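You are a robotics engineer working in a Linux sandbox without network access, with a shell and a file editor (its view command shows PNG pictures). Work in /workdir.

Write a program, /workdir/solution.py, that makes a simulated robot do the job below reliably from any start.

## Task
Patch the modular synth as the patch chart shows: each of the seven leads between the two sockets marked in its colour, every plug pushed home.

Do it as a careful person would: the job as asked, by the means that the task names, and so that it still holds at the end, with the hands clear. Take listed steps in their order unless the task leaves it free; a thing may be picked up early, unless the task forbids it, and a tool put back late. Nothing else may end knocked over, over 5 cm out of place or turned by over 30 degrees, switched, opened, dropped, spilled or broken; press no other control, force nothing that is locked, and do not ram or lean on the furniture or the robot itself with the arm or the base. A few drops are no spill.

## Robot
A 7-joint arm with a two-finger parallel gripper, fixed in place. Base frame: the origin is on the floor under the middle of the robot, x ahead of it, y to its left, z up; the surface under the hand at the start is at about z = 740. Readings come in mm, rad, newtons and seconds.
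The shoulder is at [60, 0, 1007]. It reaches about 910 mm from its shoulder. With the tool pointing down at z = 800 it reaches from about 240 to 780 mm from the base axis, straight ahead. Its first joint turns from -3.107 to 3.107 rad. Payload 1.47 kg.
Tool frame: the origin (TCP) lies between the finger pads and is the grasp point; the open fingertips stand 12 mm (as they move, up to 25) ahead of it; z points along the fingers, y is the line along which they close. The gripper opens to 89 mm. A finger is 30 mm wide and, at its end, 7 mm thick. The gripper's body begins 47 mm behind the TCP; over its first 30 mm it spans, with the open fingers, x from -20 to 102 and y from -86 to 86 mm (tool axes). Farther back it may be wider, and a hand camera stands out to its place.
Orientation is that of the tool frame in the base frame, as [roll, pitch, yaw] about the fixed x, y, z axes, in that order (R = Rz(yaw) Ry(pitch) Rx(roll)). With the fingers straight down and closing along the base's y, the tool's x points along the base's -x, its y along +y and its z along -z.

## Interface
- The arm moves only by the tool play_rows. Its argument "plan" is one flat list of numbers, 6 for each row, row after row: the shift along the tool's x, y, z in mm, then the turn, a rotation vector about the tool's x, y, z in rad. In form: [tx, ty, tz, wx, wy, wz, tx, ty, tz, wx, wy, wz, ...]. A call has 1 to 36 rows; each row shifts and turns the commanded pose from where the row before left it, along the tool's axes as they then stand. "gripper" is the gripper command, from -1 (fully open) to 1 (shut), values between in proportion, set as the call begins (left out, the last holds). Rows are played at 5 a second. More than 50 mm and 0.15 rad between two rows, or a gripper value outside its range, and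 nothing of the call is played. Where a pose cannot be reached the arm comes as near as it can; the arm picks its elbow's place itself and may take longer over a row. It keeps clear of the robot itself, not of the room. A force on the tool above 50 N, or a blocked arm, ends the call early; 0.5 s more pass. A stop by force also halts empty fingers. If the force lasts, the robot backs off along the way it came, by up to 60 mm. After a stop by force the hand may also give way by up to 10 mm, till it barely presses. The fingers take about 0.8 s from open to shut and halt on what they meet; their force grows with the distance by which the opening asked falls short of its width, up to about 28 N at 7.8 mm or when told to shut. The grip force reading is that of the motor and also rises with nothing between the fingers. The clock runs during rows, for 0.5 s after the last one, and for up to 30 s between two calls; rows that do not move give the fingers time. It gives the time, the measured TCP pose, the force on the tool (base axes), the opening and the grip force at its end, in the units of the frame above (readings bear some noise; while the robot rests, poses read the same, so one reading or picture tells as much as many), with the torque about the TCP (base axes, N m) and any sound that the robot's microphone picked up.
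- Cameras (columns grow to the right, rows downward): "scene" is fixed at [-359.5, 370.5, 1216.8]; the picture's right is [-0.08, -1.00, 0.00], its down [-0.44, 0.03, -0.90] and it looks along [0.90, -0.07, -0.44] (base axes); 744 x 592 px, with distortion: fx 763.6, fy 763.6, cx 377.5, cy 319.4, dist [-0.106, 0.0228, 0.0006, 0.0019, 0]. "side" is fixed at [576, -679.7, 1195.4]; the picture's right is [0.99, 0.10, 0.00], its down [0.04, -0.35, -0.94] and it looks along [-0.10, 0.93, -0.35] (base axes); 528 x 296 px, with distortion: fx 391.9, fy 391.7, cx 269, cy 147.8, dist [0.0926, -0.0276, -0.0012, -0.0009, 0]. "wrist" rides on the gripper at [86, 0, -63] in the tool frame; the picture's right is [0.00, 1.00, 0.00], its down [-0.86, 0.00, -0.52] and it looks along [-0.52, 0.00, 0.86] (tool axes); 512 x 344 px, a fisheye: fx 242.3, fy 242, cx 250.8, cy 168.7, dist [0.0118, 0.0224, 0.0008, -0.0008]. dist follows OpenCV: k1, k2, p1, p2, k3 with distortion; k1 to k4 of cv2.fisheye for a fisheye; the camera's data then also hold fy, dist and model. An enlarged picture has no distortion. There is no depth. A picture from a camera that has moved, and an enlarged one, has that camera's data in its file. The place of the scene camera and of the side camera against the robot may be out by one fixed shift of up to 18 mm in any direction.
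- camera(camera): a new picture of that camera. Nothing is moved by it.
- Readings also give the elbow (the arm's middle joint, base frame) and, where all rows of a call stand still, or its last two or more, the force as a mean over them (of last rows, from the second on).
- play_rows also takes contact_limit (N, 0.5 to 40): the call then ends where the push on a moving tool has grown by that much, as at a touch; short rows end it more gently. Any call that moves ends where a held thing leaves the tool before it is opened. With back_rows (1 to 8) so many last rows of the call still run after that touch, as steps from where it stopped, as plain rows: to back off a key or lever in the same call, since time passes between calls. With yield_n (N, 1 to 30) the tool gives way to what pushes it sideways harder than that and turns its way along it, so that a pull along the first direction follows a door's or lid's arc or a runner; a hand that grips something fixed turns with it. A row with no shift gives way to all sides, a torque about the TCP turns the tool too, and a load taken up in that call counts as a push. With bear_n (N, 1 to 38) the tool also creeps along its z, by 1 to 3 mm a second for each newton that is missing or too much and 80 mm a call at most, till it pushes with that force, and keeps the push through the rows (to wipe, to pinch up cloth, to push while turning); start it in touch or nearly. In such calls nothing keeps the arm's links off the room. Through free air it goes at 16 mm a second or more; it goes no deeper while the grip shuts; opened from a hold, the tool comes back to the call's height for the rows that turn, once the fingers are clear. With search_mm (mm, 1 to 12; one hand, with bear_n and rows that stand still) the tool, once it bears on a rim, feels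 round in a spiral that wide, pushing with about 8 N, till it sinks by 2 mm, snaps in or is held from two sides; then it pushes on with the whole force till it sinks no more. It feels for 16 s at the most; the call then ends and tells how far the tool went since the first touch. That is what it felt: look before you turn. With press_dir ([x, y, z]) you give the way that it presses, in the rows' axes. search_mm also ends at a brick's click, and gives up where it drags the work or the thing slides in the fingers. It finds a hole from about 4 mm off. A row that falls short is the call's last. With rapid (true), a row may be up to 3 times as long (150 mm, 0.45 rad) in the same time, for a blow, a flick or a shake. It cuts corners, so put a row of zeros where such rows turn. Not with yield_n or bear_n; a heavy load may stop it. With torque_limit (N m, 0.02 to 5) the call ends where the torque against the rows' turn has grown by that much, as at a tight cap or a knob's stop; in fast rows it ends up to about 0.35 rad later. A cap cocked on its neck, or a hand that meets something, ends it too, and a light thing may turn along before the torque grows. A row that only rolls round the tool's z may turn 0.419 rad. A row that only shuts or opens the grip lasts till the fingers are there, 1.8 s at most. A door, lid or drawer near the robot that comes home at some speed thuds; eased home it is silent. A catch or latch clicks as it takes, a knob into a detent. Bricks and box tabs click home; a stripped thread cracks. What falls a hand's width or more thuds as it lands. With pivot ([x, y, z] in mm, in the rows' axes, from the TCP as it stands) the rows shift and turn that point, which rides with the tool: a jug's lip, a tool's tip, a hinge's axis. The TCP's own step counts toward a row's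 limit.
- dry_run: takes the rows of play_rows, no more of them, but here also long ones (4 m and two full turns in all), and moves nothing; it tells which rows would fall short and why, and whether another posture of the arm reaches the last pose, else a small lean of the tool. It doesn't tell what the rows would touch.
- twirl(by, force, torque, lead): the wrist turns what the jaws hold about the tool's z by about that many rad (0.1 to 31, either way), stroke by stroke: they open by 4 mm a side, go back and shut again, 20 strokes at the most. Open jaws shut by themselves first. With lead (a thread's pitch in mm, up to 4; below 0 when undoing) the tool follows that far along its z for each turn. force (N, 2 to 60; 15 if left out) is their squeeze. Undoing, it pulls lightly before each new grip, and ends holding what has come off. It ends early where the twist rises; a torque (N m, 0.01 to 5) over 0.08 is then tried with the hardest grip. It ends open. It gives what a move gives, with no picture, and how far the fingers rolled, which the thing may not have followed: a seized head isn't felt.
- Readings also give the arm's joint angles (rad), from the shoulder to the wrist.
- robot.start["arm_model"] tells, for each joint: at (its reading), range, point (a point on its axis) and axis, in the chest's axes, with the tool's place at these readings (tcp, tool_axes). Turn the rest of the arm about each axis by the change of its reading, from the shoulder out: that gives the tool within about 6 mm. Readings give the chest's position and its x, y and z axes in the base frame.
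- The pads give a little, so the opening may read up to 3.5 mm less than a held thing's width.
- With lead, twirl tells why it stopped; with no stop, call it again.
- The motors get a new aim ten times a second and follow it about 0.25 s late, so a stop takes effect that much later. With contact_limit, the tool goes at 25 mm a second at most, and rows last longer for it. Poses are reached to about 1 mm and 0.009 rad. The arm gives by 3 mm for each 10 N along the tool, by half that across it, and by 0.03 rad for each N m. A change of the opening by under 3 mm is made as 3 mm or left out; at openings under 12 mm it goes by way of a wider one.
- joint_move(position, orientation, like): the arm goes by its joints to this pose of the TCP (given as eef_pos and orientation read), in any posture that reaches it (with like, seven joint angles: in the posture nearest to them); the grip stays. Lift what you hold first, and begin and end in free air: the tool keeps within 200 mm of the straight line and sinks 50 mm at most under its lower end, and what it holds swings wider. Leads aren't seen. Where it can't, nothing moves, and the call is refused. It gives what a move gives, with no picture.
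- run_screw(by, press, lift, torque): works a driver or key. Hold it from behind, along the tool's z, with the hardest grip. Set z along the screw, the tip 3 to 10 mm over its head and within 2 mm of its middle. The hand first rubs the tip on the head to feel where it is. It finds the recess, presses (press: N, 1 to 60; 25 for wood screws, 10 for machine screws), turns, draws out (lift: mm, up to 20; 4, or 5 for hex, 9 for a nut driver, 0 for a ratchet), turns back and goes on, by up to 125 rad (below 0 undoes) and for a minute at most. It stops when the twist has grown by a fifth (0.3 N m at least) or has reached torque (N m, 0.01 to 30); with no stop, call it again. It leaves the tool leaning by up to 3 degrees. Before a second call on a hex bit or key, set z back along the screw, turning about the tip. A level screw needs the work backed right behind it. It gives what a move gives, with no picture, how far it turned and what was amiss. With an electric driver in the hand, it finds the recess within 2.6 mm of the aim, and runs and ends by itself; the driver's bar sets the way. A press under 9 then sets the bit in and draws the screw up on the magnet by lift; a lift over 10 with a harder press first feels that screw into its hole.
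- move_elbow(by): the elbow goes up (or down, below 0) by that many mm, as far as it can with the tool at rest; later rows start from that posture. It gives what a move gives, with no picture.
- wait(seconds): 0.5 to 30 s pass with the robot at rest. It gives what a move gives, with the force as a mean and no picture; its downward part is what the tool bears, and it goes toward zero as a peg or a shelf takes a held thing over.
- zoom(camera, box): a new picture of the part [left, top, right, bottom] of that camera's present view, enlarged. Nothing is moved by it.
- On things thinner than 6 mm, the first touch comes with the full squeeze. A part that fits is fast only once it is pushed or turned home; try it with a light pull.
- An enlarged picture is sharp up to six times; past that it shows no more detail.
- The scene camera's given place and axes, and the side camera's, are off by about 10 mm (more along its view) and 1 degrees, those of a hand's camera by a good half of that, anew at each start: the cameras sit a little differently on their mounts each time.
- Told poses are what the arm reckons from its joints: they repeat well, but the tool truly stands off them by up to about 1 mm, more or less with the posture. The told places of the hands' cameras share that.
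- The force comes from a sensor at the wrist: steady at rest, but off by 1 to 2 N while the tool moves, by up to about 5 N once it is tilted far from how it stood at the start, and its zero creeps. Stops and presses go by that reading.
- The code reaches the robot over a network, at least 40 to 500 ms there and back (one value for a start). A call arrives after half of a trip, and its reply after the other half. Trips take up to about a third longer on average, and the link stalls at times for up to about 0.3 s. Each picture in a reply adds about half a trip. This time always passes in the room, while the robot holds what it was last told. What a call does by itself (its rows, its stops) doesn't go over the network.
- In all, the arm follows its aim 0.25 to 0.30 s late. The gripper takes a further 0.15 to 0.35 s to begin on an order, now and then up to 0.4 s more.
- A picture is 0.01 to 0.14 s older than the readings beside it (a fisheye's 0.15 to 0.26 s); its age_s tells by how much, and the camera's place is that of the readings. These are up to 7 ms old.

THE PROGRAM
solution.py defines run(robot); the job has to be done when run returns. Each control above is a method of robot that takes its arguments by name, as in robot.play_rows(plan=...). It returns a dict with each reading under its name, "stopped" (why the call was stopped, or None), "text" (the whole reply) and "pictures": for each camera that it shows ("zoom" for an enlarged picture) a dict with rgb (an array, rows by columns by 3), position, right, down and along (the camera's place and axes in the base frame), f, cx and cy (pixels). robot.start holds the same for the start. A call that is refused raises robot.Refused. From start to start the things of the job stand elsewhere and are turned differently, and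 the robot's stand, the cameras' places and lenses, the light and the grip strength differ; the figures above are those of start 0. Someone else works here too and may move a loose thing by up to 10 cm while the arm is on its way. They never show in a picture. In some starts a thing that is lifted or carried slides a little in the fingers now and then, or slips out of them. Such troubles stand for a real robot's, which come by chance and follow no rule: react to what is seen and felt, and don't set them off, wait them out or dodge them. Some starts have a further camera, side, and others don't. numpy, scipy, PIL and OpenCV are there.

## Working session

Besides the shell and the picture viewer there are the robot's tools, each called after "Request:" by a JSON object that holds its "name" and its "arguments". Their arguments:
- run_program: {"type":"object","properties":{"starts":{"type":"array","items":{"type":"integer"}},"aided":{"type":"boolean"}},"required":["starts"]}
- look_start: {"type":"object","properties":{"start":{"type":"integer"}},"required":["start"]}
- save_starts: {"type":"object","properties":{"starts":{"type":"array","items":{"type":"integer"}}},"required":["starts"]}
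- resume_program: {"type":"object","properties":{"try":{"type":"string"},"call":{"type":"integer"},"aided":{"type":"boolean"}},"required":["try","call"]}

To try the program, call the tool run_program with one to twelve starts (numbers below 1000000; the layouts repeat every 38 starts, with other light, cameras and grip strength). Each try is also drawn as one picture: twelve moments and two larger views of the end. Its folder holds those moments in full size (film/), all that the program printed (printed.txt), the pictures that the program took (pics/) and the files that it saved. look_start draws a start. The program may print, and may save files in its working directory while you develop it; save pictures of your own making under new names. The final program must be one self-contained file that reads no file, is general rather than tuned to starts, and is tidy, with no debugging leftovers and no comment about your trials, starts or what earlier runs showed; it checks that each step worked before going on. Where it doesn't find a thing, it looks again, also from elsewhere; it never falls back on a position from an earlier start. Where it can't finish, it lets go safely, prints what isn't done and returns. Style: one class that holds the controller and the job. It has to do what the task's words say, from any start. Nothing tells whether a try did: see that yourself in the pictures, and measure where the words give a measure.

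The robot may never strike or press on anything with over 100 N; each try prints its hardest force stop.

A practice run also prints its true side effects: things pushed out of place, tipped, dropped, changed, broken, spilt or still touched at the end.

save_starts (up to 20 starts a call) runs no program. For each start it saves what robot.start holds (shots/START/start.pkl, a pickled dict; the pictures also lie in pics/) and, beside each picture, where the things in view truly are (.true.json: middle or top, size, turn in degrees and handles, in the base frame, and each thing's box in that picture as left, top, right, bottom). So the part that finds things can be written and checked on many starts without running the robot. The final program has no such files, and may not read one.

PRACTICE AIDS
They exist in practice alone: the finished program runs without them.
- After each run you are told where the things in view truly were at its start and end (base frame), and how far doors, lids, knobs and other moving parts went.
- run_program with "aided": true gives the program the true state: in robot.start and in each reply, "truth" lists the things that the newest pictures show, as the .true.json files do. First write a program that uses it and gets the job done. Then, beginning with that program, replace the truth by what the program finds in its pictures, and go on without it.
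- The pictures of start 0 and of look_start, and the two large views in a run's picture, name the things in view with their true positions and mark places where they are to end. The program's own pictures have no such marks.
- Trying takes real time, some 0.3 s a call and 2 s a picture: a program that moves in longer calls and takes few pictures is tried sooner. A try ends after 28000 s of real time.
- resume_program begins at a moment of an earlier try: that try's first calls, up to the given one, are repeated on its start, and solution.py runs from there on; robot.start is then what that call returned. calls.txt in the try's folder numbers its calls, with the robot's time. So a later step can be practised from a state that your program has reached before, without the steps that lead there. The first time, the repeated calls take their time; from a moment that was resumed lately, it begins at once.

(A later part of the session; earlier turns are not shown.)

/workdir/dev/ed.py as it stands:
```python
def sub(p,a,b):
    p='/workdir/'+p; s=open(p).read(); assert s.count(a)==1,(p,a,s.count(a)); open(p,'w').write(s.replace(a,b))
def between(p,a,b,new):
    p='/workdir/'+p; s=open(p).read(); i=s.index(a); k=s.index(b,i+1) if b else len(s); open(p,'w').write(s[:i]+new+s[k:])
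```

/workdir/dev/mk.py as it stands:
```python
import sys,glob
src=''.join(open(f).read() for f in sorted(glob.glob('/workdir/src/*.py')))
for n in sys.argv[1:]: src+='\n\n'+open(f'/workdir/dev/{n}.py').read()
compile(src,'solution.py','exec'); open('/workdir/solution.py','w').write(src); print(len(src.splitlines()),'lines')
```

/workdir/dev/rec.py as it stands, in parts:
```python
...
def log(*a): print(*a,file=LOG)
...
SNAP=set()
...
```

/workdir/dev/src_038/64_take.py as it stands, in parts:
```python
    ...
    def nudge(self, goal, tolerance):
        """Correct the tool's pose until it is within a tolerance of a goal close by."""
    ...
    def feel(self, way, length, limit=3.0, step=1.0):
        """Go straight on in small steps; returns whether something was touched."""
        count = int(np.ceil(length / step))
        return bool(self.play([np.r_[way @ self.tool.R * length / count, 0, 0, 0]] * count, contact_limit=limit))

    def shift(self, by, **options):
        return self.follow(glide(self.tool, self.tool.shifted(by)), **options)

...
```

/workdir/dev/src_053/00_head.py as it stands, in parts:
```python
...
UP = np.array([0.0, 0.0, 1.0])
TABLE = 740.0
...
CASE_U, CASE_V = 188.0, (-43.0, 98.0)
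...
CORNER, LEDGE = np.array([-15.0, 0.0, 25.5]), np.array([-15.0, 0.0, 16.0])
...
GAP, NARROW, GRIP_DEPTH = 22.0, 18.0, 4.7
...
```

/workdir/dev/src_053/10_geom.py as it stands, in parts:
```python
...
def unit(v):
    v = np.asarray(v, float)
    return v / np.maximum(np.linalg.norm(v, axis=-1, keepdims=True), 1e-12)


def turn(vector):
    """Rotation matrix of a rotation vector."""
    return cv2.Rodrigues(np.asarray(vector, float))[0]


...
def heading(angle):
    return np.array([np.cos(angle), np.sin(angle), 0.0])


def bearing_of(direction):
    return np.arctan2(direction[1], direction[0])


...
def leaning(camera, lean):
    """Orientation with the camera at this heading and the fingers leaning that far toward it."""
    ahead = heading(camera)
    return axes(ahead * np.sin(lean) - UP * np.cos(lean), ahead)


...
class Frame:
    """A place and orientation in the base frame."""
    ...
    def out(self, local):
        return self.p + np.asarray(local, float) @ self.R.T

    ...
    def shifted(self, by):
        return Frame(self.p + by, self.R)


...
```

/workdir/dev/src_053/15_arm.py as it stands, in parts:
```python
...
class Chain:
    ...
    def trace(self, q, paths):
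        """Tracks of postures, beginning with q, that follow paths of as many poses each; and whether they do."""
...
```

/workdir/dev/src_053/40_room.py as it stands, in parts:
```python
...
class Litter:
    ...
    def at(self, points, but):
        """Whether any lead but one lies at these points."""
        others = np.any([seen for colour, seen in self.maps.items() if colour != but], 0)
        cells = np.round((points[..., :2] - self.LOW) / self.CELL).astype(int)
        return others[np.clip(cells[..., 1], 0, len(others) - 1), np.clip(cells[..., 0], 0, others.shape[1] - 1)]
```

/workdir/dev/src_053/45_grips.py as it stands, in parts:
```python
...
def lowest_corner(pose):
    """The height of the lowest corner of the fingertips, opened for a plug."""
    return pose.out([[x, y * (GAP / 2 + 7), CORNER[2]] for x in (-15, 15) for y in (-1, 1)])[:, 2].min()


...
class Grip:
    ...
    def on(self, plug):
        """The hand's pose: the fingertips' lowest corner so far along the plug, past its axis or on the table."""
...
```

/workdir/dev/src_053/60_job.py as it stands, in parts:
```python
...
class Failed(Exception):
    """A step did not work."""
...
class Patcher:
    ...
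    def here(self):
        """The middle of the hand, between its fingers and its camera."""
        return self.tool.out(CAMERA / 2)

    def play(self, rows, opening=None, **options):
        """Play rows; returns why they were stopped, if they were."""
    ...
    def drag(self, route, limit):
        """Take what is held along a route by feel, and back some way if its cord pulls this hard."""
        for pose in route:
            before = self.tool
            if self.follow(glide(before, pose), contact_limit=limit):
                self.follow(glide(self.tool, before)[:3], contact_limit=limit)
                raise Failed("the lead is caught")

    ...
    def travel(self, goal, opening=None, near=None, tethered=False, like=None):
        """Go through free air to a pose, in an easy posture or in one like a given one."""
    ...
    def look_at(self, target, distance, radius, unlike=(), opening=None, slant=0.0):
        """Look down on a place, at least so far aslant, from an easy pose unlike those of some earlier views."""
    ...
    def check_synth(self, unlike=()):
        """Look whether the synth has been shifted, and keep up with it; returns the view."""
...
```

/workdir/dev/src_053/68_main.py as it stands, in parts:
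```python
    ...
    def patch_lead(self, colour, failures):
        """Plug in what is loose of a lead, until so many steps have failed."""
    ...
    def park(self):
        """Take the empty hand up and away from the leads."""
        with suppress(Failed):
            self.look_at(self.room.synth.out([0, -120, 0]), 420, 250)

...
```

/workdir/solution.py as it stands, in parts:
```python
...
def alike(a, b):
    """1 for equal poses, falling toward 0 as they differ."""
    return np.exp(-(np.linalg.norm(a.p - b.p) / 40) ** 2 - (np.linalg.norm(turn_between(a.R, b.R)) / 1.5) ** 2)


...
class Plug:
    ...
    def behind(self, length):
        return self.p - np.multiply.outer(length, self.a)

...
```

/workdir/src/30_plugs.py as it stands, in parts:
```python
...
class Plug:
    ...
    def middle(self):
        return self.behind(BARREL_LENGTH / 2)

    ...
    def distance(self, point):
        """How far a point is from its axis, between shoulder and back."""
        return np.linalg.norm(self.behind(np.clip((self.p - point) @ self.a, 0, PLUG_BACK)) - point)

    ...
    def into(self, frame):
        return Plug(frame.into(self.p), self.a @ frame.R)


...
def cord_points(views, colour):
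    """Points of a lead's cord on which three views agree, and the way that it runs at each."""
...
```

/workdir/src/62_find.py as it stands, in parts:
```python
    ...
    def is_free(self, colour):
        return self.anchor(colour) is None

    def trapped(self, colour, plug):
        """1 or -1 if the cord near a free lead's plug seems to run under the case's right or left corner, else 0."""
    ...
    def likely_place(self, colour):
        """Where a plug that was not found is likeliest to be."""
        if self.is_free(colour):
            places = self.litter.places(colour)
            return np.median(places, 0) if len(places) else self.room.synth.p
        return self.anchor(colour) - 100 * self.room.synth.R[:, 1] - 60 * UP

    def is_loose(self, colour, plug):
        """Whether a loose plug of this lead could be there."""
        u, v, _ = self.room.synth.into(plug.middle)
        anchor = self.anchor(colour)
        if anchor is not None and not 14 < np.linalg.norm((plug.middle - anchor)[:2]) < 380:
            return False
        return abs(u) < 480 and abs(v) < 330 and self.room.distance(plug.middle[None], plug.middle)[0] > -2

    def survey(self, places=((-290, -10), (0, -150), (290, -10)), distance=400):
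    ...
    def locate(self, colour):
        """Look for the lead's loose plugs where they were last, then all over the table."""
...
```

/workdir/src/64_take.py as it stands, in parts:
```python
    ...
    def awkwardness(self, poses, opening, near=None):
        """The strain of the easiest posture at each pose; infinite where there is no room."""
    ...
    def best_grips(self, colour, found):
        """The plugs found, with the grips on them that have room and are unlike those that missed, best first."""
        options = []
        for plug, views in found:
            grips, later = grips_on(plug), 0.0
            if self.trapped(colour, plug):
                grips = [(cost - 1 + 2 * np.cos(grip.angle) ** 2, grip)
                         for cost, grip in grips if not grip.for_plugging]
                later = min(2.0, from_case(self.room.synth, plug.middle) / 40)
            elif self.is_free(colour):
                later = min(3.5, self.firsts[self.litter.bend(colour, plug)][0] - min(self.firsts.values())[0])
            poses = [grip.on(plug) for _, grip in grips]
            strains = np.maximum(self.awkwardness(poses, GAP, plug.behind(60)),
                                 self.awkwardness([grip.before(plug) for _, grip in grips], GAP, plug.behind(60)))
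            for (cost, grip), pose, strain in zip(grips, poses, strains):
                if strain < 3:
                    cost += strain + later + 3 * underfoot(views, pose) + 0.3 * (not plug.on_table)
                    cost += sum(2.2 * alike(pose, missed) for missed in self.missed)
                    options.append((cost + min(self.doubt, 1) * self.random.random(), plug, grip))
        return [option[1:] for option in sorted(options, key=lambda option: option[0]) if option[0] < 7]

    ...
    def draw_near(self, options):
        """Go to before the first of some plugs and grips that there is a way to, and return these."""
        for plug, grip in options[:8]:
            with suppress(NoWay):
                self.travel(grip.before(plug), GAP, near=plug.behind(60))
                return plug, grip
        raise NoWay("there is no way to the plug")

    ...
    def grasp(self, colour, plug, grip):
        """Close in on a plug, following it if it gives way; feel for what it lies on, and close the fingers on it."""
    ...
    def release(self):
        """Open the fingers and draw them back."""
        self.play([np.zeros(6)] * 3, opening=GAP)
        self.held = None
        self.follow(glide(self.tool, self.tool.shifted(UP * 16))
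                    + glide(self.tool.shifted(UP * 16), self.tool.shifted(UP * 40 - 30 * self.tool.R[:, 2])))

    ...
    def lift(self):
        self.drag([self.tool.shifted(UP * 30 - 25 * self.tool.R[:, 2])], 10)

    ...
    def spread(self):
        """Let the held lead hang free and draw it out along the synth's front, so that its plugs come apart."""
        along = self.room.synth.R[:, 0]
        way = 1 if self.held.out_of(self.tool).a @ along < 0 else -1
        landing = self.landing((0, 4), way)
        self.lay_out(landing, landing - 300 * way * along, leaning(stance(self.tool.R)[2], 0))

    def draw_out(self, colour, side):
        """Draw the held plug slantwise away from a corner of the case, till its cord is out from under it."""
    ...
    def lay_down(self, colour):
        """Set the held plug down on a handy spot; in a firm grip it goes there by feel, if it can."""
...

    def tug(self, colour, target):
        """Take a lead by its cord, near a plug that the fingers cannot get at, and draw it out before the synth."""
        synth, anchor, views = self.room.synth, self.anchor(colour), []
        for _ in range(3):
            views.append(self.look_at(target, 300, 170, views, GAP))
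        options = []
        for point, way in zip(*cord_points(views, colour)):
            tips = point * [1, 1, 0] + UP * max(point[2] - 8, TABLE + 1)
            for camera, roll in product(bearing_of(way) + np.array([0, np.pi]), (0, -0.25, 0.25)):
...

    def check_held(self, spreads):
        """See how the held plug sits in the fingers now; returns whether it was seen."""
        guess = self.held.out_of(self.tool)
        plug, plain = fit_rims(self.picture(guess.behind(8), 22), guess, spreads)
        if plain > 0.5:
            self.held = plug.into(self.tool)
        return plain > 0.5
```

```bash
cd /workdir && python3 - <<'E'
import sys; sys.path.insert(0,'/workdir/dev')
from ed import *
sub('src/62_find.py',"""        return abs(u) < 480 and abs(v) < 330 and self.room.distance(plug.middle[None], plug.middle)[0] > -2
""","""        return abs(u) < 480 and abs(v) < 330 and self.room.distance(plug.middle[None] - 5 * UP, plug.middle)[0] > -2
""")
between('src/64_take.py',"    def tug(self, colour, target):","    def check_held(self, spreads):",'''    def pinch_cord(self, colour, target):
        """Close the fingers on a lead's cord near a place; returns where they did, or None if they hold nothing."""
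        anchor, views, options = self.anchor(colour), [], []
        for _ in range(3):
            views.append(self.look_at(target, 300, 170, views, GAP))
        for point, way in zip(*cord_points(views, colour)):
            tips = point * [1, 1, 0] + UP * max(point[2] - 8, TABLE + 1)
            for camera, roll in product(bearing_of(way) + np.array([0, np.pi]), (0, -0.25, 0.25)):
                R = turn(heading(camera) * roll) @ leaning(camera, 0)
                pose = Frame(tips - R[:, 2] * CORNER[2], R)
                cost = np.linalg.norm(point - target) / 60 + 2 * abs(roll) + self.doubt * self.random.random()
                if anchor is None or np.linalg.norm(point - anchor) > 70:
                    options.append((cost, point, pose.shifted(UP * max(0, TABLE + 1 - lowest_corner(pose)))))
        costs = [cost for cost, _, _ in options] + self.awkwardness([pose for _, _, pose in options], GAP + 8, target)
        if not np.isfinite(costs).any():
            raise Failed(f"the {colour} lead cannot be reached")
        _, point, pose = options[costs.argmin()]
        self.travel(pose.shifted(-70 * pose.R[:, 2]), GAP, near=point)
        self.nudge(pose.shifted(-12 * pose.R[:, 2]), 2.0)
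        self.feel(pose.R[:, 2], 13, step=1.5)
        self.play([np.zeros(6)] * 2, opening=0)
        return point if self.opening > 0.7 else None

    def draw_cord(self, colour, point):
        """Draw the cord that is pinched at a point out before the synth."""
        synth, anchor = self.room.synth, self.anchor(colour)
        local = synth.into(point)
        if anchor is None:
            goal = [np.clip(local[0], -200, 200), -170]
            self.drag([self.tool.shifted(UP * 40)], 10)
            self.travel(self.tool.shifted(UP * 200), near=point)
            self.travel(self.tool.shifted(synth.out([*goal, 0]) - synth.out([*local[:2], 0])), tethered=True)
        else:
            root = synth.into(anchor)[:2]
            span = np.clip(np.linalg.norm(local[:2] - root), 150, 200)
            goal = root + span * unit(unit(local[:2] - root) + [0, -2.0])
            self.shift(UP * max(15, 45 - local[2]), contact_limit=4)
            self.shift(synth.out([*goal, 0]) - synth.out([*local[:2], 0]), contact_limit=4)
        if synth.into(self.tool.p)[1] < CASE_V[0] - 55:
            self.shift(UP * (TABLE + 18 - lowest_corner(self.tool)), contact_limit=4)

    def tug(self, colour, target):
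        """Move a lead by its cord, taking it near a plug that the fingers cannot get at."""
        point = self.pinch_cord(colour, target)
        self.hints[colour] = []
        if point is not None:
            self.draw_cord(colour, point)
            self.hints[colour] = [self.tool.p * [1, 1, 0] + UP * TABLE]
        self.release()

    def crowd(self, colour, found, point, reach):
        """Whether both plugs of a free lead are found within a reach of a point."""
        return self.is_free(colour) and sum(plug.distance(point) < reach for plug, _ in found) > 1

    def take(self, colour):
        """Get a plug of this lead into the grip for plugging."""
        for attempt in range(4):
            found = self.locate(colour)
            options = self.best_grips(colour, found)
            if not options or (attempt == 0 and self.crowd(colour, found, options[0][0].middle, 16)):
                self.tug(colour, found[0][0].back if found else self.likely_place(colour))
                continue
            plug, grip = self.draw_near(options)
            self.missed.append(grip.on(plug))
            self.grasp(colour, plug, grip)
            self.missed.pop()
            if self.grip.for_plugging:
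                return
            side = self.trapped(colour, plug)
            if side:
                self.draw_out(colour, side)
            else:
                self.lift()
                if self.crowd(colour, found, plug.back, 22):
                    self.spread()
            self.lay_down(colour)
            self.release()
            if side:
                self.check_synth()
        raise Failed(f"the {colour} plug could not be taken")

''')
E
sed -n '/def pinch_cord/,$p' src/64_take.py | tail -20; cat dev/ed.py; cat dev/e20.py; python3 dev/mk.py
```

```text
            side = self.trapped(colour, plug)
            if side:
                self.draw_out(colour, side)
            else:
                self.lift()
                if self.crowd(colour, found, plug.back, 22):
                    self.spread()
            self.lay_down(colour)
            self.release()
            if side:
                self.check_synth()
        raise Failed(f"the {colour} plug could not be taken")

    def check_held(self, spreads):
        """See how the held plug sits in the fingers now; returns whether it was seen."""
        guess = self.held.out_of(self.tool)
        plug, plain = fit_rims(self.picture(guess.behind(8), 22), guess, spreads)
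        if plain > 0.5:
            self.held = plug.into(self.tool)
        return plain > 0.5
def sub(p,a,b):
    p='/workdir/'+p; s=open(p).read(); assert s.count(a)==1,(p,a,s.count(a)); open(p,'w').write(s.replace(a,b))
def between(p,a,b,new):
    p='/workdir/'+p; s=open(p).read(); i=s.index(a); k=s.index(b,i+1) if b else len(s); open(p,'w').write(s[:i]+new+s[k:])
trace(Patcher,['spread'])
FORCE={'purple','green','white'}; NOW=[False]
_bg=Patcher.best_grips
def bg(j,colour,found):
    o=_bg(j,colour,found)
    if colour in FORCE and j.is_free(colour):
        m=[x for x in o if not x[1].for_plugging]
        if m: FORCE.discard(colour); NOW[0]=True; return m
    return o
Patcher.best_grips=bg
_ld=Patcher.lay_down
def ld(j,colour):
    if NOW[0]: NOW[0]=False; j.spread()
    return _ld(j,colour)
Patcher.lay_down=ld
def run(robot):
    j=Patcher(Rec(robot)); J[0]=j; J.append(robot.start)
    SNAP.update('tug let_go draw_out release'.split())
    try:
        j.prepare()
        for c in ('red','purple','green','white'): j.patch_lead(c,6)
        j.park()
    except Exception as e: print(repr(e)); log(traceback.format_exc())
2258 lines
```

```bash
cd /workdir && ls shots | head -50 | tr '\n' ' '; cat > dev/e21.py <<'E'
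trace(Patcher,['spread','pinch_cord','draw_cord','crowd'])
def run(robot):
    j=here(robot,'056_start1',286,286,1)
    SNAP.update('tug let_go draw_out'.split())
    try:
        j.patch_lead('green',6)
        j.park()
        print(j.seated)
    except Exception as e: print(repr(e)); log(traceback.format_exc())
E
python3 dev/mk.py rec e21; sed -n 284,290p runs/056_start1/calls.txt | cut -c1-150; sed -n 536,542p runs/056_start1/log.txt | cut -c1-150
```

```text
0 1 10 11 12 13 14 15 16 17 18 19 2 20 21 22 23 24 25 26 27 3 4 5 6 7 8 9 2371 lines
284 474.6 s play_rows
285 476.7 s joint_move
286 478.0 s joint_move
287 481.1 s joint_move
288 483.3 s joint_move
289 484.8 s joint_move
290 485.8 s play_rows
< push_home True
> withdraw
   [284 t=474.6] play_rows 1  p=[564.8, 290.8, 845.0] F=[0.0, 0.0, 0.5] w=25.8 q=[0.3, 0.8, 0.1, 2.3, -0.5, -1.3, -0.0]   
   [285 t=476.7] joint_move 0  p=[529.2, 257.0, 867.1] F=[-0.3, 0.5, -0.1] w=25.8 q=[0.2, 0.4, -0.1, 2.3, -1.3, -0.6, 0.8]   
   [286 t=478.0] joint_move 0  p=[518.6, 245.8, 876.1] F=[0.8, 0.3, -0.2] w=25.8 q=[0.2, 0.2, -0.0, 2.3, -1.5, -0.4, 1.1]   
CK 286 purple
> plug_in green
```

Request:
{"name": "resume_program", "arguments": {"try": "056_start1", "call": 286}}

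```text
start 1: the program ran to its end; ended at 843 s after 214 calls; force stops 0; side effects: none; picture: runs/057_start1/film.png
truly, at the start (base frame, mm): red patch lead middle [328.0, 577.0, 744.0]; red patch plug middle [381.0, 492.0, 745.0], turned -138.0 degrees; red patch plug middle [408.0, 523.0, 745.0], turned -50.0 degrees; yellow patch lead middle [671.0, -27.0, 742.0]; yellow patch plug middle [603.0, 46.0, 745.0], turned -148.0 degrees; yellow patch plug middle [641.0, 68.0, 745.0], turned -147.0 degrees; purple patch lead middle [867.0, 93.0, 742.0]; purple patch plug middle [790.0, 156.0, 745.0], turned -140.0 degrees; purple patch plug middle [825.0, 183.0, 745.0], turned -139.0 degrees; blue patch lead middle [307.0, 375.0, 742.0]; blue patch plug middle [372.0, 300.0, 745.0], turned -124.0 degrees; blue patch plug middle [398.0, 335.0, 745.0], turned -124.0 degrees; green patch lead middle [374.0, 606.0, 744.0]; green patch plug middle [451.0, 551.0, 745.0], turned -109.0 degrees; green patch plug middle [476.0, 585.0, 745.0], turned -131.0 degrees; orange patch lead middle [794.0, 31.0, 742.0]
truly, at the end (base frame, mm): red patch lead middle [545.0, 425.0, 893.0]; red patch plug middle [508.0, 428.0, 803.0], turned -164.0 degrees; red patch plug middle [532.0, 403.0, 803.0], turned -137.0 degrees; yellow patch lead middle [671.0, -27.0, 742.0]; yellow patch plug middle [603.0, 46.0, 745.0], turned -148.0 degrees; yellow patch plug middle [641.0, 68.0, 745.0], turned -150.0 degrees; purple patch lead middle [546.0, 384.0, 885.0]; purple patch plug middle [483.0, 453.0, 803.0], turned 10.0 degrees; purple patch plug middle [606.0, 328.0, 803.0], turned -93.0 degrees; blue patch lead middle [307.0, 375.0, 743.0]; blue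 patch plug middle [372.0, 300.0, 745.0], turned -127.0 degrees; blue patch plug middle [398.0, 335.0, 746.0], turned -127.0 degrees; green patch lead middle [621.0, 311.0, 893.0]; green patch plug middle [554.0, 326.0, 803.0], turned 174.0 degrees; green patch plug middle [655.0, 278.0, 803.0], turned -134.0 degrees; orange patch lead middle [791.0, 28.0, 743.0]
green lead: the fingers did not close on the green plug's barrel
{(1, 2), (0, 4), (1, 5), (1, 1), (1, 7), (1, 0)}
```

```bash
cd /workdir; grep -v '^   \[' runs/057_start1/log.txt | grep -v 'fit_rims\|entry' | cut -c1-230 | head -90
```

```text
> plug_in green
> check_synth []
< check_synth V
> plan_lead green
> take green
> locate green
> plugs_near green [473.47 583.47 745.5 ]
< fit_plug [Plug([451.1  551.15 744.7 ],[0.98 0.19 0.01]),1.00]
< fit_plug [Plug([451.23 550.9  745.41],[0.98 0.19 0.  ]),1.00]
< fit_plug [Plug([450.75 564.19 743.84],[ 1.   -0.02 -0.01]),1.00]
< fit_plug [Plug([450.87 563.76 745.19],[ 1.   -0.02 -0.  ]),1.00]
< plugs_near [[Plug([451.23 550.9  745.41],[0.98 0.19 0.  ]),[V,V]],[Plug([450.87 563.76 745.19],[ 1.   -0.02 -0.  ]),[V,V]]]
< locate [[Plug([451.23 550.9  745.41],[0.98 0.19 0.  ]),[V,V]],[Plug([450.87 563.76 745.19],[ 1.   -0.02 -0.  ]),[V,V]]]
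> crowd green [[Plug([451.23 550.9  745.41],[0.98 0.19 0.  ]),[V,V]],[Plug([450.87 563.76 745.19],[ 1.   -0.02 -0.  ]),[V,V]]] [438.88 563.99 745.19] 16
< crowd True
> tug green [415.89 544.04 745.3 ]
> pinch_cord green [415.89 544.04 745.3 ]
> release
> locate green
> survey [[0,-120],[-290,-10],[290,-10]]
> plugs_near green [442.08 547.39 745.5 ]
< fit_plug [Plug([451.05 550.61 744.65],[0.98 0.19 0.01]),1.00]
< fit_plug [Plug([451.22 550.38 745.46],[0.98 0.19 0.01]),1.00]
< fit_plug [Plug([451.05 563.58 743.92],[ 1.   -0.03 -0.01]),1.00]
< fit_plug [Plug([451.22 563.2  745.3 ],[ 1.   -0.02 -0.  ]),1.00]
< plugs_near [[Plug([451.22 550.38 745.46],[0.98 0.19 0.01]),[V,V]],[Plug([451.22 563.2  745.3 ],[ 1.   -0.02 -0.  ]),[V,V]]]
< locate [[Plug([451.22 550.38 745.46],[0.98 0.19 0.01]),[V,V]],[Plug([451.22 563.2  745.3 ],[ 1.   -0.02 -0.  ]),[V,V]]]
> draw_near [[Plug([451.22 550.38 745.46],[0.98 0.19 0.01]),Grip(75,-1,28,8)],[Plug([451.22 563.2  745.3 ],[ 1.   -0.02 -0.  ]),Grip(75,-1,28,-8)],[Plug([451.22 550.38 745.46],[0.98 0.19 0.01]),Grip(68,-1,28,8)],[Plug([451.22 550.
< draw_near [Plug([451.22 550.38 745.46],[0.98 0.19 0.01]),Grip(75,-1,28,8)]
> grasp green Plug([451.22 550.38 745.46],[0.98 0.19 0.01]) Grip(75,-1,28,8)
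> seen_anew green Plug([451.22 550.38 745.46],[0.98 0.19 0.01]) 1.00
< fit_plug [Plug([451.2  550.23 746.49],[0.98 0.18 0.09]),0.84]
< seen_anew Plug([451.2  550.23 746.49],[0.98 0.18 0.09])
> seen_anew green Plug([451.2  550.23 746.49],[0.98 0.18 0.09]) 2.00
< fit_plug [Plug([451.93 550.1  746.53],[0.96 0.15 0.24]),0.74]
< seen_anew Plug([451.93 550.1  746.49],[0.98 0.18 0.09])
> close_on green Plug([451.2  550.23 746.49],[0.98 0.18 0.09]) F([431.1  543.08 771.87]) Grip(75,-1,28,8)
! close_on Failed: the fingers did not close on the green plug's barrel
! grasp Failed: the fingers did not close on the green plug's barrel
! take Failed: the fingers did not close on the green plug's barrel
! plug_in Failed: the fingers did not close on the green plug's barrel
> let_go green
> release
> check_synth
< check_synth V
> plug_in green
> check_synth []
< check_synth V
> check_synth [V]
< check_synth V
> plan_lead green
> take green
> locate green
> plugs_near green [452.48 549.94 740.  ]
< fit_plug [Plug([451.27 551.65 744.29],[ 0.98  0.2  -0.  ]),1.00]
< fit_plug [Plug([451.47 551.39 745.27],[ 0.98  0.2  -0.  ]),1.00]
< fit_plug [Plug([451.   563.2  743.44],[ 1.   -0.03 -0.03]),1.00]
< fit_plug [Plug([451.57 562.68 745.24],[ 1.   -0.03 -0.01]),1.00]
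< plugs_near [[Plug([451.47 551.39 745.27],[ 0.98  0.2  -0.  ]),[V,V]],[Plug([451.57 562.68 745.24],[ 1.   -0.03 -0.01]),[V,V]]]
< locate [[Plug([451.47 551.39 745.27],[ 0.98  0.2  -0.  ]),[V,V]],[Plug([451.57 562.68 745.24],[ 1.   -0.03 -0.01]),[V,V]]]
> crowd green [[Plug([451.47 551.39 745.27],[ 0.98  0.2  -0.  ]),[V,V]],[Plug([451.57 562.68 745.24],[ 1.   -0.03 -0.01]),[V,V]]] [439.57 563.09 745.4 ] 16
< crowd True
> tug green [416.22 544.09 745.37]
> pinch_cord green [416.22 544.09 745.37]
< pinch_cord [410.   541.71 747.62]
> draw_cord green [410.   541.71 747.62]
> release
> locate green
> plugs_near green [316.84 349.31 740.  ]
< fit_plug [Plug([313.13 444.5  748.98],[0.63 0.77 0.04]),1.00]
< fit_plug [Plug([314.2  445.85 746.84],[0.63 0.77 0.04]),1.00]
< fit_plug [Plug([360.05 359.71 745.1 ],[ 0.93  0.37 -0.02]),1.00]
< fit_plug [Plug([359.83 359.63 745.43],[ 0.93  0.37 -0.01]),1.00]
< plugs_near [[Plug([314.2  445.85 746.84],[0.63 0.77 0.04]),[V,V]],[Plug([359.83 359.63 745.43],[ 0.93  0.37 -0.01]),[V,V]]]
< locate [[Plug([314.2  445.85 746.84],[0.63 0.77 0.04]),[V,V]],[Plug([359.83 359.63 745.43],[ 0.93  0.37 -0.01]),[V,V]]]
> draw_near [[Plug([359.83 359.63 745.43],[ 0.93  0.37 -0.01]),Grip(68,-1,28,0)],[Plug([359.83 359.63 745.43],[ 0.93  0.37 -0.01]),Grip(75,-1,28,8)],[Plug([359.83 359.63 745.43],[ 0.93  0.37 -0.01]),Grip(75,-1,28,0)],[Plug([314.2 
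< draw_near [Plug([359.83 359.63 745.43],[ 0.93  0.37 -0.01]),Grip(68,-1,28,0)]
> grasp green Plug([359.83 359.63 745.43],[ 0.93  0.37 -0.01]) Grip(68,-1,28,0)
> seen_anew green Plug([359.83 359.63 745.43],[ 0.93  0.37 -0.01]) 1.00
< fit_plug [Plug([359.41 360.3  747.28],[0.93 0.37 0.01]),0.89]
< seen_anew Plug([359.41 360.3  747.28],[0.93 0.37 0.01])
> seen_anew green Plug([359.41 360.3  747.28],[0.93 0.37 0.01]) 2.00
< fit_plug [Plug([357.81 359.72 748.3 ],[0.92 0.37 0.12]),0.79]
< seen_anew Plug([357.81 359.72 748.3 ],[0.92 0.37 0.12])
> close_on green Plug([359.41 360.3  747.28],[0.93 0.37 0.01]) F([337.33 351.56 770.08]) Grip(68,-1,28,0)
> bring green
> check_held [2.00,1.00,0.12]
< check_held True held Plug([-14.58  -0.02  29.93],[-0.93  0.02  0.38])
> lay_out [494.9  141.24 739.87] [552.96 325.09 792.87] M
> hoist
```

```bash
cd /workdir && grep -n -A16 '^> pinch_cord' runs/057_start1/log.txt | cut -c1-200 | grep -v zoom; ls runs/057_start1/*.jpg
```

```text
43:> pinch_cord green [415.89 544.04 745.3 ]
44-   [301 t=507.4] joint_move 0  p=[383.8, 500.5, 961.4] F=[0.4, -0.5, 0.3] w=22.0 q=[0.9, 0.2, 0.1, 1.8, -0.1, 0.8, 1.3]   
45-   [302 t=508.4] play_rows 1  p=[384.3, 500.5, 961.1] F=[0.1, -0.3, 0.3] w=22.0 q=[0.9, 0.3, 0.1, 1.8, -0.1, 0.8, 1.3]   
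47-   [304 t=511.4] joint_move 0  p=[417.3, 546.4, 967.9] F=[-0.1, -0.7, 0.2] w=22.0 q=[1.0, 0.7, 0.0, 1.1, -0.0, 1.4, 0.2]   
48-   [305 t=512.4] play_rows 1  p=[417.1, 547.6, 968.2] F=[-0.3, 0.3, 0.3] w=22.0 q=[1.0, 0.7, 0.0, 1.1, -0.0, 1.4, 0.2]   
50-   [307 t=515.4] joint_move 0  p=[380.6, 503.7, 961.9] F=[0.1, -0.5, 0.1] w=22.0 q=[1.0, 0.3, -0.0, 1.8, -0.0, 0.8, -0.8]   
51-   [308 t=516.4] play_rows 1  p=[380.7, 504.0, 961.8] F=[0.2, -0.5, 0.4] w=22.0 q=[1.0, 0.3, -0.0, 1.8, -0.0, 0.8, -0.8]   
53-   [310 t=520.4] joint_move 0  p=[413.2, 542.1, 835.8] F=[0.0, -0.3, 0.2] w=22.0 q=[1.0, 0.7, 0.0, 1.4, -0.0, 1.0, -2.3]   
54-   [311 t=522.0] play_rows 4  p=[412.5, 543.1, 778.2] F=[0.0, 0.0, 0.1] w=22.0 q=[1.0, 0.8, 0.1, 1.4, -0.1, 0.9, -2.3]   
55-   [312 t=524.3] play_rows 9 {'contact_limit': 3.0} p=[412.4, 543.3, 772.3] F=[-0.4, -0.3, 0.9] w=22.0 q=[1.0, 0.8, 0.1, 1.4, -0.1, 0.9, -2.3]  stopped in row 7: the force on the tool changed by as
56-   [313 t=525.9] play_rows 2 {'gripper': 1.0} p=[412.4, 543.4, 772.3] F=[-0.1, -0.1, 0.4] w=0.0 q=[1.0, 0.8, 0.1, 1.4, -0.1, 0.9, -2.3]   
57-> release
58-   [314 t=527.9] play_rows 3 {'gripper': 0.51} p=[412.2, 542.9, 772.2] F=[0.2, 0.0, 0.2] w=22.0 q=[1.0, 0.8, 0.1, 1.4, -0.1, 0.9, -2.3]   
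59-   [315 t=529.4] play_rows 3  p=[412.3, 542.7, 841.8] F=[-0.1, -0.3, -0.1] w=22.0 q=[0.9, 0.7, 0.1, 1.4, -0.1, 1.1, -2.3]   
--
166:> pinch_cord green [416.22 544.09 745.37]
167-   [365 t=615.1] joint_move 0  p=[417.2, 542.1, 968.5] F=[-0.3, -0.1, 0.5] w=22.0 q=[1.0, 0.7, -0.0, 1.1, 0.0, 1.4, 1.9]   
168-   [366 t=616.2] play_rows 1  p=[417.4, 542.9, 968.7] F=[0.3, -0.2, 0.5] w=22.0 q=[1.0, 0.7, -0.0, 1.1, 0.0, 1.4, 1.9]   
170-   [368 t=620.8] joint_move 0  p=[381.7, 504.3, 961.9] F=[0.3, -0.1, 0.4] w=22.0 q=[0.9, 0.3, 0.1, 1.8, -0.1, 0.8, -0.7]   
171-   [369 t=621.8] play_rows 1  p=[381.9, 504.4, 962.0] F=[0.4, -0.2, 0.3] w=22.0 q=[0.9, 0.3, 0.1, 1.8, -0.1, 0.8, -0.7]   
173-   [371 t=624.7] joint_move 0  p=[348.0, 460.1, 940.3] F=[0.0, -0.1, 0.2] w=22.0 q=[0.9, 0.0, 0.1, 2.3, -0.1, 0.3, -1.7]   
174-   [372 t=625.7] play_rows 1  p=[348.0, 460.3, 940.2] F=[0.1, -0.2, 0.0] w=22.0 q=[0.9, 0.0, 0.1, 2.3, -0.1, 0.3, -1.7]   
176-   [374 t=628.8] joint_move 0  p=[409.5, 540.9, 836.4] F=[0.0, -0.4, 0.6] w=22.0 q=[1.0, 0.7, -0.0, 1.4, 0.0, 1.0, -2.4]   
177-   [375 t=630.5] play_rows 4  p=[409.8, 542.1, 777.8] F=[0.3, 0.0, 0.4] w=22.0 q=[1.0, 0.8, -0.0, 1.4, 0.0, 0.9, -2.4]   
178-   [376 t=633.1] play_rows 9 {'contact_limit': 3.0} p=[410.2, 541.9, 765.7] F=[0.1, -0.3, 0.5] w=22.0 q=[1.0, 0.8, 0.0, 1.4, 0.0, 0.9, -2.4]   
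179-   [377 t=635.0] play_rows 2 {'gripper': 1.0} p=[410.2, 542.0, 765.9] F=[0.2, -0.4, 0.6] w=6.8 q=[1.0, 0.8, 0.0, 1.4, 0.0, 0.9, -2.4]   
180-< pinch_cord [410.   541.71 747.62]
181-> draw_cord green [410.   541.71 747.62]
182-   [378 t=637.4] play_rows 1 {'contact_limit': 10} p=[410.0, 542.0, 806.1] F=[0.1, -0.3, 0.4] w=6.8 q=[1.0, 0.8, 0.0, 1.4, -0.0, 1.0, -2.4]   
runs/057_start1/d_0316_tug.jpg
runs/057_start1/d_0347_let_go.jpg
runs/057_start1/d_0384_tug.jpg
runs/057_start1/n_0343_f_grasp.jpg
runs/057_start1/n_0344_w_grasp.jpg
```

```bash
cd /workdir && grep -n -A5 'def alike' src/*.py; python3 - <<'E'
import sys; sys.path.insert(0,'/workdir/dev')
from ed import *
sub('src/64_take.py',"""                if anchor is None or np.linalg.norm(point - anchor) > 70:
""","""                cost += sum(2.2 * alike(pose, missed) for missed in self.missed)
                if anchor is None or np.linalg.norm(point - anchor) > 70:
""")
sub('src/64_take.py',"""        return point if self.opening > 0.7 else None
""","""        if self.opening > 0.7:
            return point
        self.missed.append(pose)
        return None
""")
sub('src/64_take.py',"""(attempt == 0 and self.crowd(colour, found, options[0][0].middle, 16)):
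                self.tug(colour, found[0][0].back if found""","""(attempt < 2 and self.crowd(colour, found, options[0][0].middle, 16)):
                self.tug(colour, found[0][0].behind(52) if found""")
E
python3 dev/mk.py && awk 'length>120' solution.py | wc -l; python3 -m pyflakes solution.py 2>&1 | head; grep -n '#' solution.py | cut -c1-150
```

```text
src/10_geom.py:77:def alike(a, b):
src/10_geom.py-78-    """1 for equal poses, falling toward 0 as they differ."""
src/10_geom.py-79-    return np.exp(-(np.linalg.norm(a.p - b.p) / 40) ** 2 - (np.linalg.norm(turn_between(a.R, b.R)) / 1.5) ** 2)
src/10_geom.py-80-
src/10_geom.py-81-
src/10_geom.py-82-def stacked(frames):
2262 lines
0
python3.13: No module named pyflakes
19:# The synth, in its own frame: u along the rows, v toward the knobs, origin amid the sockets.
29:# The chart, in its own frame: amid the sockets of its drawing, x to the right, y up along it.
33:# Colours of the leads and of what lies behind them, as shares of the light modules' colour.
39:# A plug, along its axis from the barrel's front shoulder.
45:# How far under the top of a socket's nut a pin's tip meets the panel, and the socket's spring.
48:# A lead: how high it is held to hang free, and how far apart its plugs' backs may be once one is in.
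51:# Where a lead's second plug may be landed (u from the first one's socket, v), and the hand's turn toward it.
54:# How a hanging lead is let down: share of the way from landing to socket, height, and seconds of rest.
57:# How far around a standing plug, and how high over the panel, its cord may loop.
60:# The hand: the rear corner of the fingertips, and the point of their ends that pushes, in the tool frame.
65:# The furthest that the hand leans at a socket, with the wrist still clear of the table.
68:# How far the hand may be turned at a socket, from facing the synth squarely.
71:# The turns that are tried, one after another, on a plug whose cord lies across a socket.
74:# The mast on the robot's stand, from the shoulder; the upper arm's least distance from it; how far the elbow folds.
77:# Beyond this far to the synth's side, things up to this height may stand; behind it is the wall.
81:# ---------------------------------------------------------------- geometry
236:# ---------------------------------------------------------------- the arm's kinematics
365:# ---------------------------------------------------------------- finding the synth
551:# ---------------------------------------------------------------- reading the chart
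609:# ---------------------------------------------------------------- seeing plugs
896:# ---------------------------------------------------------------- keeping clear of the room
1048:# ---------------------------------------------------------------- grips
1157:# ---------------------------------------------------------------- the controller and the job
1196:    # ------------------------------------------------------------ moving
1358:    # ------------------------------------------------------------ looking
1414:    # ------------------------------------------------------------ learning the scene
1498:    # ------------------------------------------------------------ finding loose plugs
1592:    # ------------------------------------------------------------ taking a plug
1873:    # ------------------------------------------------------------ plugging in
2163:    # ------------------------------------------------------------ the whole job
```

```bash
cd /workdir && python3 - <<'E'
import ast,re,collections
s=open('solution.py').read(); t=ast.parse(s)
names=collections.Counter(re.findall(r'[A-Za-z_][A-Za-z_0-9]*',s))
defs=[n.name for n in ast.walk(t) if isinstance(n,(ast.FunctionDef,ast.ClassDef))]
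for n in t.body:
    if isinstance(n,ast.Assign): defs+=[x.id for x in ast.walk(n) if isinstance(x,ast.Name) and isinstance(x.ctx,ast.Store)]
    if isinstance(n,(ast.Import,ast.ImportFrom)): defs+=[a.asname or a.name for a in n.names]
print('unused:',[d for d in defs if names[d]<2])
for f in ast.walk(t):
    if isinstance(f,ast.FunctionDef):
        st={x.id for x in ast.walk(f) if isinstance(x,ast.Name) and isinstance(x.ctx,ast.Store)}|{a.arg for a in f.args.args}
        ld={x.id for x in ast.walk(f) if isinstance(x,ast.Name) and isinstance(x.ctx,ast.Load)}
        u=st-ld-{'_','self','cls'}
        if u: print(f.name,u)
import builtins
top=set(defs)|set(dir(builtins))
for f in t.body:
    st={x.id for x in ast.walk(f) if isinstance(x,ast.Name) and isinstance(x.ctx,ast.Store)}|{x.arg for x in ast.walk(f) if isinstance(x,ast.arg)}|{x.name for x in ast.walk(f) if isinstance(x,ast.ExceptHandler)}
    ld={x.id for x in ast.walk(f) if isinstance(x,ast.Name) and isinstance(x.ctx,ast.Load)}
    if ld-st-top: print('undefined',ld-st-top)
E
grep -c 'open(' solution.py; cp solution.py dev/final_058.py; rm -rf dev/src_058; cp -r src dev/src_058; ls runs | sed 's/.*start//' | sort -n | uniq | tr '\n' ' '
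```

```text
unused: []
0
0 1 2 3 4 5 6 7 8 9 10 11 12 13 14 15 16 17 18 19 20 21 22 23 24 25 26 27 28 29 30 31 32 33 34 35 36 37 38 39 41 42 44 46 47 48 50 52 59 60 111 114 118 122 126 130 134 138 142 146 
```

Request:
{"name": "run_program", "arguments": {"starts": [176,154,158,162,166]}}

```text
start 176: the program ran to its end; ended at 3806 s after 2113 calls; force stops 0; side effects: none; picture: runs/058_start176/film.png
truly, at the start (base frame, mm): red patch lead middle [456.0, 326.0, 742.0]; red patch plug middle [462.0, 227.0, 745.0], turned -161.0 degrees; red patch plug middle [504.0, 240.0, 745.0], turned -161.0 degrees; yellow patch lead middle [371.0, -362.0, 742.0]; yellow patch plug middle [349.0, -265.0, 745.0], turned -180.0 degrees; yellow patch plug middle [393.0, -264.0, 745.0], turned 96.0 degrees; purple patch lead middle [489.0, -418.0, 742.0]; purple patch plug middle [524.0, -323.0, 745.0], turned 150.0 degrees; purple patch plug middle [548.0, -344.0, 745.0], turned 162.0 degrees; blue patch lead middle [422.0, 104.0, 742.0]; blue patch plug middle [358.0, 28.0, 745.0], turned 154.0 degrees; blue patch plug middle [397.0, 7.0, 745.0], turned 128.0 degrees; green patch lead middle [599.0, 319.0, 742.0]; green patch plug middle [555.0, 230.0, 745.0], turned 170.0 degrees; green patch plug middle [598.0, 219.0, 745.0], turned 170.0 degrees; orange patch lead middle [393.0, -402.0, 744.0]
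truly, at the end (base frame, mm): red patch lead middle [563.0, 79.0, 841.0]; red patch plug middle [508.0, 87.0, 803.0], turned 172.0 degrees; red patch plug middle [509.0, 52.0, 803.0], turned -156.0 degrees; yellow patch lead middle [525.0, 40.0, 881.0]; yellow patch plug middle [511.0, -17.0, 803.0], turned -18.0 degrees; yellow patch plug middle [469.0, 86.0, 803.0], turned -21.0 degrees; purple patch lead middle [544.0, -9.0, 830.0]; purple patch plug middle [512.0, -53.0, 803.0], turned 30.0 degrees; purple patch plug middle [579.0, 122.0, 798.0], turned -170.0 degrees; blue patch lead middle [485.0, 12.0, 830.0]; blue patch plug middle [473.0, -54.0, 803.0], turned -160.0 degrees; blue patch plug middle [470.0, 51.0, 803.0], turned 74.0 degrees; green patch lead middle [515.0, -69.0, 893.0]; green patch plug middle [472.0, -19.0, 803.0], turned 157.0 degrees; green patch plug middle [514.0, -122.0, 803.0], turned -150.0 degrees; orange patch lead middle [494.0, -99.0, 896.0]
blue lead: the blue plug could not be taken
blue lead: the blue plug could not be taken
blue lead: the blue plug could not be taken
white lead: the white plug is not seen where it was
white lead: the white lead cannot be reached
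white lead: the lead is caught
white lead: the white lead cannot be reached
white lead: the lead is caught
white lead: the white lead cannot be reached
white lead: the held thing left the tool; the commanded pose is now the measured one
white lead: the white lead cannot be reached
white lead: the fingers met something beside the white plug
purple lead: the purple lead cannot be reached
purple lead: the purple lead cannot be reached
purple lead: the purple lead cannot be reached
Not done: purple

start 154: the program ran to its end; ended at 1306 s after 884 calls; force stops 0; side effects: none; picture: runs/058_start154/film.png
truly, at the start (base frame, mm): red patch lead middle [503.0, 220.0, 742.0]; red patch plug middle [466.0, 127.0, 745.0], turned 174.0 degrees; red patch plug middle [510.0, 121.0, 745.0], turned 174.0 degrees; yellow patch lead middle [351.0, -404.0, 742.0]; yellow patch plug middle [281.0, -333.0, 745.0], turned -146.0 degrees; yellow patch plug middle [319.0, -310.0, 745.0], turned -145.0 degrees; purple patch lead middle [605.0, -468.0, 742.0]; purple patch plug middle [563.0, -378.0, 745.0], turned -165.0 degrees; purple patch plug middle [606.0, -369.0, 745.0], turned -164.0 degrees; blue patch lead middle [319.0, 95.0, 742.0]; blue patch plug middle [320.0, -4.0, 745.0], turned -164.0 degrees; blue patch plug middle [362.0, 5.0, 745.0], turned -165.0 degrees; green patch lead middle [615.0, 213.0, 742.0]; green patch plug middle [577.0, 121.0, 745.0], turned 174.0 degrees; green patch plug middle [620.0, 114.0, 745.0], turned 174.0 degrees; orange patch lead middle [456.0, -494.0, 742.0]
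truly, at the end (base frame, mm): red patch lead middle [515.0, -27.0, 889.0]; red patch plug middle [481.0, -17.0, 803.0], turned 152.0 degrees; red patch plug middle [483.0, -52.0, 803.0], turned -143.0 degrees; yellow patch lead middle [504.0, -71.0, 878.0]; yellow patch plug middle [487.0, -122.0, 803.0], turned 26.0 degrees; yellow patch plug middle [442.0, -19.0, 803.0], turned -35.0 degrees; purple patch lead middle [509.0, -69.0, 883.0]; purple patch plug middle [488.0, -157.0, 803.0], turned 27.0 degrees; purple patch plug middle [479.0, 18.0, 803.0], turned -70.0 degrees; blue patch lead middle [467.0, -101.0, 893.0]; blue patch plug middle [444.0, -54.0, 803.0], turned -148.0 degrees; blue patch plug middle [450.0, -159.0, 803.0], turned -146.0 degrees; green patch lead middle [492.0, -175.0, 892.0]; green patch plug middle [448.0, -124.0, 803.0], turned 137.0 degrees; green patch plug middle [492.0, -227.0, 803.0], turned -154.0 degrees; orange patch lead middle [500.0, -199.0, 871.0]
purple lead: there is no room at the purple plug
All seven leads are patched.

start 158: the program ran to its end; ended at 1336 s after 935 calls; force stops 0; side effects: none; picture: runs/058_start158/film.png
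truly, at the start (base frame, mm): red patch lead middle [249.0, 567.0, 742.0]; red patch plug middle [310.0, 489.0, 745.0], turned -127.0 degrees; red patch plug middle [338.0, 523.0, 745.0], turned -127.0 degrees; yellow patch lead middle [603.0, -13.0, 742.0]; yellow patch plug middle [519.0, 40.0, 745.0], turned -133.0 degrees; yellow patch plug middle [550.0, 71.0, 745.0], turned -132.0 degrees; purple patch lead middle [851.0, 142.0, 742.0]; purple patch plug middle [752.0, 150.0, 745.0], turned -105.0 degrees; purple patch plug middle [765.0, 193.0, 745.0], turned -104.0 degrees; blue patch lead middle [263.0, 274.0, 742.0]; blue patch plug middle [324.0, 196.0, 745.0], turned -127.0 degrees; blue patch plug middle [352.0, 230.0, 745.0], turned -127.0 degrees; green patch lead middle [341.0, 654.0, 742.0]; green patch plug middle [413.0, 584.0, 745.0], turned -118.0 degrees; green patch plug middle [436.0, 622.0, 745.0], turned -118.0 degrees; orange patch lead middle [698.0, 23.0, 742.0]
truly, at the end (base frame, mm): red patch lead middle [488.0, 414.0, 887.0]; red patch plug middle [446.0, 404.0, 803.0], turned -155.0 degrees; red patch plug middle [472.0, 381.0, 803.0], turned -133.0 degrees; yellow patch lead middle [494.0, 384.0, 883.0]; yellow patch plug middle [525.0, 334.0, 803.0], turned 53.0 degrees; yellow patch plug middle [420.0, 374.0, 803.0], turned 22.0 degrees; purple patch lead middle [488.0, 374.0, 888.0]; purple patch plug middle [420.0, 427.0, 803.0], turned -175.0 degrees; purple patch plug middle [551.0, 311.0, 803.0], turned 94.0 degrees; blue patch lead middle [503.0, 353.0, 878.0]; blue patch plug middle [446.0, 351.0, 803.0], turned -172.0 degrees; blue patch plug middle [525.0, 282.0, 803.0], turned -100.0 degrees; green patch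 lead middle [570.0, 308.0, 888.0]; green patch plug middle [499.0, 305.0, 803.0], turned -158.0 degrees; green patch plug middle [604.0, 265.0, 803.0], turned -107.0 degrees; orange patch lead middle [590.0, 289.0, 872.0]
All seven leads are patched.

start 162: the program ran to its end; ended at 1243 s after 937 calls; force stops 0; side effects: none; picture: runs/058_start162/film.png
truly, at the start (base frame, mm): red patch lead middle [210.0, 701.0, 744.0]; red patch plug middle [220.0, 606.0, 745.0], turned -160.0 degrees; red patch plug middle [246.0, 609.0, 745.0], turned -168.0 degrees; yellow patch lead middle [505.0, 98.0, 742.0]; yellow patch plug middle [440.0, 174.0, 745.0], turned -150.0 degrees; yellow patch plug middle [479.0, 194.0, 745.0], turned -149.0 degrees; purple patch lead middle [732.0, 222.0, 742.0]; purple patch plug middle [640.0, 261.0, 745.0], turned -123.0 degrees; purple patch plug middle [666.0, 297.0, 745.0], turned -123.0 degrees; blue patch lead middle [114.0, 393.0, 742.0]; blue patch plug middle [195.0, 336.0, 745.0], turned -109.0 degrees; blue patch plug middle [212.0, 376.0, 745.0], turned -111.0 degrees; green patch lead middle [259.0, 730.0, 744.0]; green patch plug middle [323.0, 653.0, 745.0], turned -127.0 degrees; green patch plug middle [348.0, 688.0, 745.0], turned -140.0 degrees; orange patch lead middle [643.0, 104.0, 742.0]
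truly, at the end (base frame, mm): red patch lead middle [409.0, 530.0, 886.0]; red patch plug middle [379.0, 510.0, 803.0], turned -172.0 degrees; red patch plug middle [404.0, 485.0, 803.0], turned -112.0 degrees; yellow patch lead middle [421.0, 470.0, 892.0]; yellow patch plug middle [453.0, 436.0, 803.0], turned 47.0 degrees; yellow patch plug middle [352.0, 482.0, 803.0], turned 17.0 degrees; purple patch lead middle [435.0, 494.0, 881.0]; purple patch plug middle [478.0, 411.0, 803.0], turned 77.0 degrees; purple patch plug middle [354.0, 535.0, 803.0], turned 5.0 degrees; blue patch lead middle [430.0, 452.0, 884.0]; blue patch plug middle [376.0, 458.0, 803.0], turned -178.0 degrees; blue patch plug middle [451.0, 384.0, 803.0], turned -105.0 degrees; green patch lead middle [494.0, 404.0, 890.0]; green patch plug middle [426.0, 408.0, 803.0], turned -162.0 degrees; green patch plug middle [528.0, 362.0, 803.0], turned -108.0 degrees; orange patch lead middle [510.0, 384.0, 879.0]
All seven leads are patched.

start 166: the program ran to its end; ended at 1747 s after 939 calls; force stops 0; side effects: none; picture: runs/058_start166/film.png
truly, at the start (base frame, mm): red patch lead middle [472.0, 167.0, 744.0]; red patch plug middle [429.0, 73.0, 745.0], turned 162.0 degrees; red patch plug middle [472.0, 72.0, 745.0], turned 165.0 degrees; yellow patch lead middle [236.0, -392.0, 742.0]; yellow patch plug middle [212.0, -295.0, 745.0], turned -176.0 degrees; yellow patch plug middle [256.0, -294.0, 745.0], turned -176.0 degrees; purple patch lead middle [562.0, -542.0, 742.0]; purple patch plug middle [500.0, -464.0, 745.0], turned -152.0 degrees; purple patch plug middle [539.0, -445.0, 745.0], turned -151.0 degrees; blue patch lead middle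 [255.0, -28.0, 742.0]; blue patch plug middle [224.0, -122.0, 745.0], turned 178.0 degrees; blue patch plug middle [268.0, -126.0, 745.0], turned 177.0 degrees; green patch lead middle [521.0, 163.0, 744.0]; green patch plug middle [516.0, 70.0, 745.0], turned -77.0 degrees; green patch plug middle [547.0, 63.0, 745.0], turned 79.0 degrees; orange patch lead middle [386.0, -579.0, 742.0]
truly, at the end (base frame, mm): red patch lead middle [493.0, -90.0, 886.0]; red patch plug middle [460.0, -61.0, 803.0], turned 143.0 degrees; red patch plug middle [456.0, -96.0, 803.0], turned 179.0 degrees; yellow patch lead middle [459.0, -89.0, 840.0]; yellow patch plug middle [447.0, -166.0, 803.0], turned 99.0 degrees; yellow patch plug middle [421.0, -57.0, 803.0], turned 29.0 degrees; purple patch lead middle [480.0, -117.0, 882.0]; purple patch plug middle [443.0, -200.0, 803.0], turned 23.0 degrees; purple patch plug middle [465.0, -27.0, 803.0], turned -65.0 degrees; blue patch lead middle [425.0, -134.0, 893.0]; blue patch plug middle [417.0, -91.0, 803.0], turned -157.0 degrees; blue patch plug middle [404.0, -196.0, 803.0], turned -152.0 degrees; green patch lead middle [454.0, -208.0, 887.0]; green patch plug middle [409.0, -161.0, 803.0], turned 180.0 degrees; green patch plug middle [434.0, -270.0, 803.0], turned -164.0 degrees; orange patch lead middle [424.0, -245.0, 894.0]
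purple lead: there is no room at the purple plug
All seven leads are patched.
```

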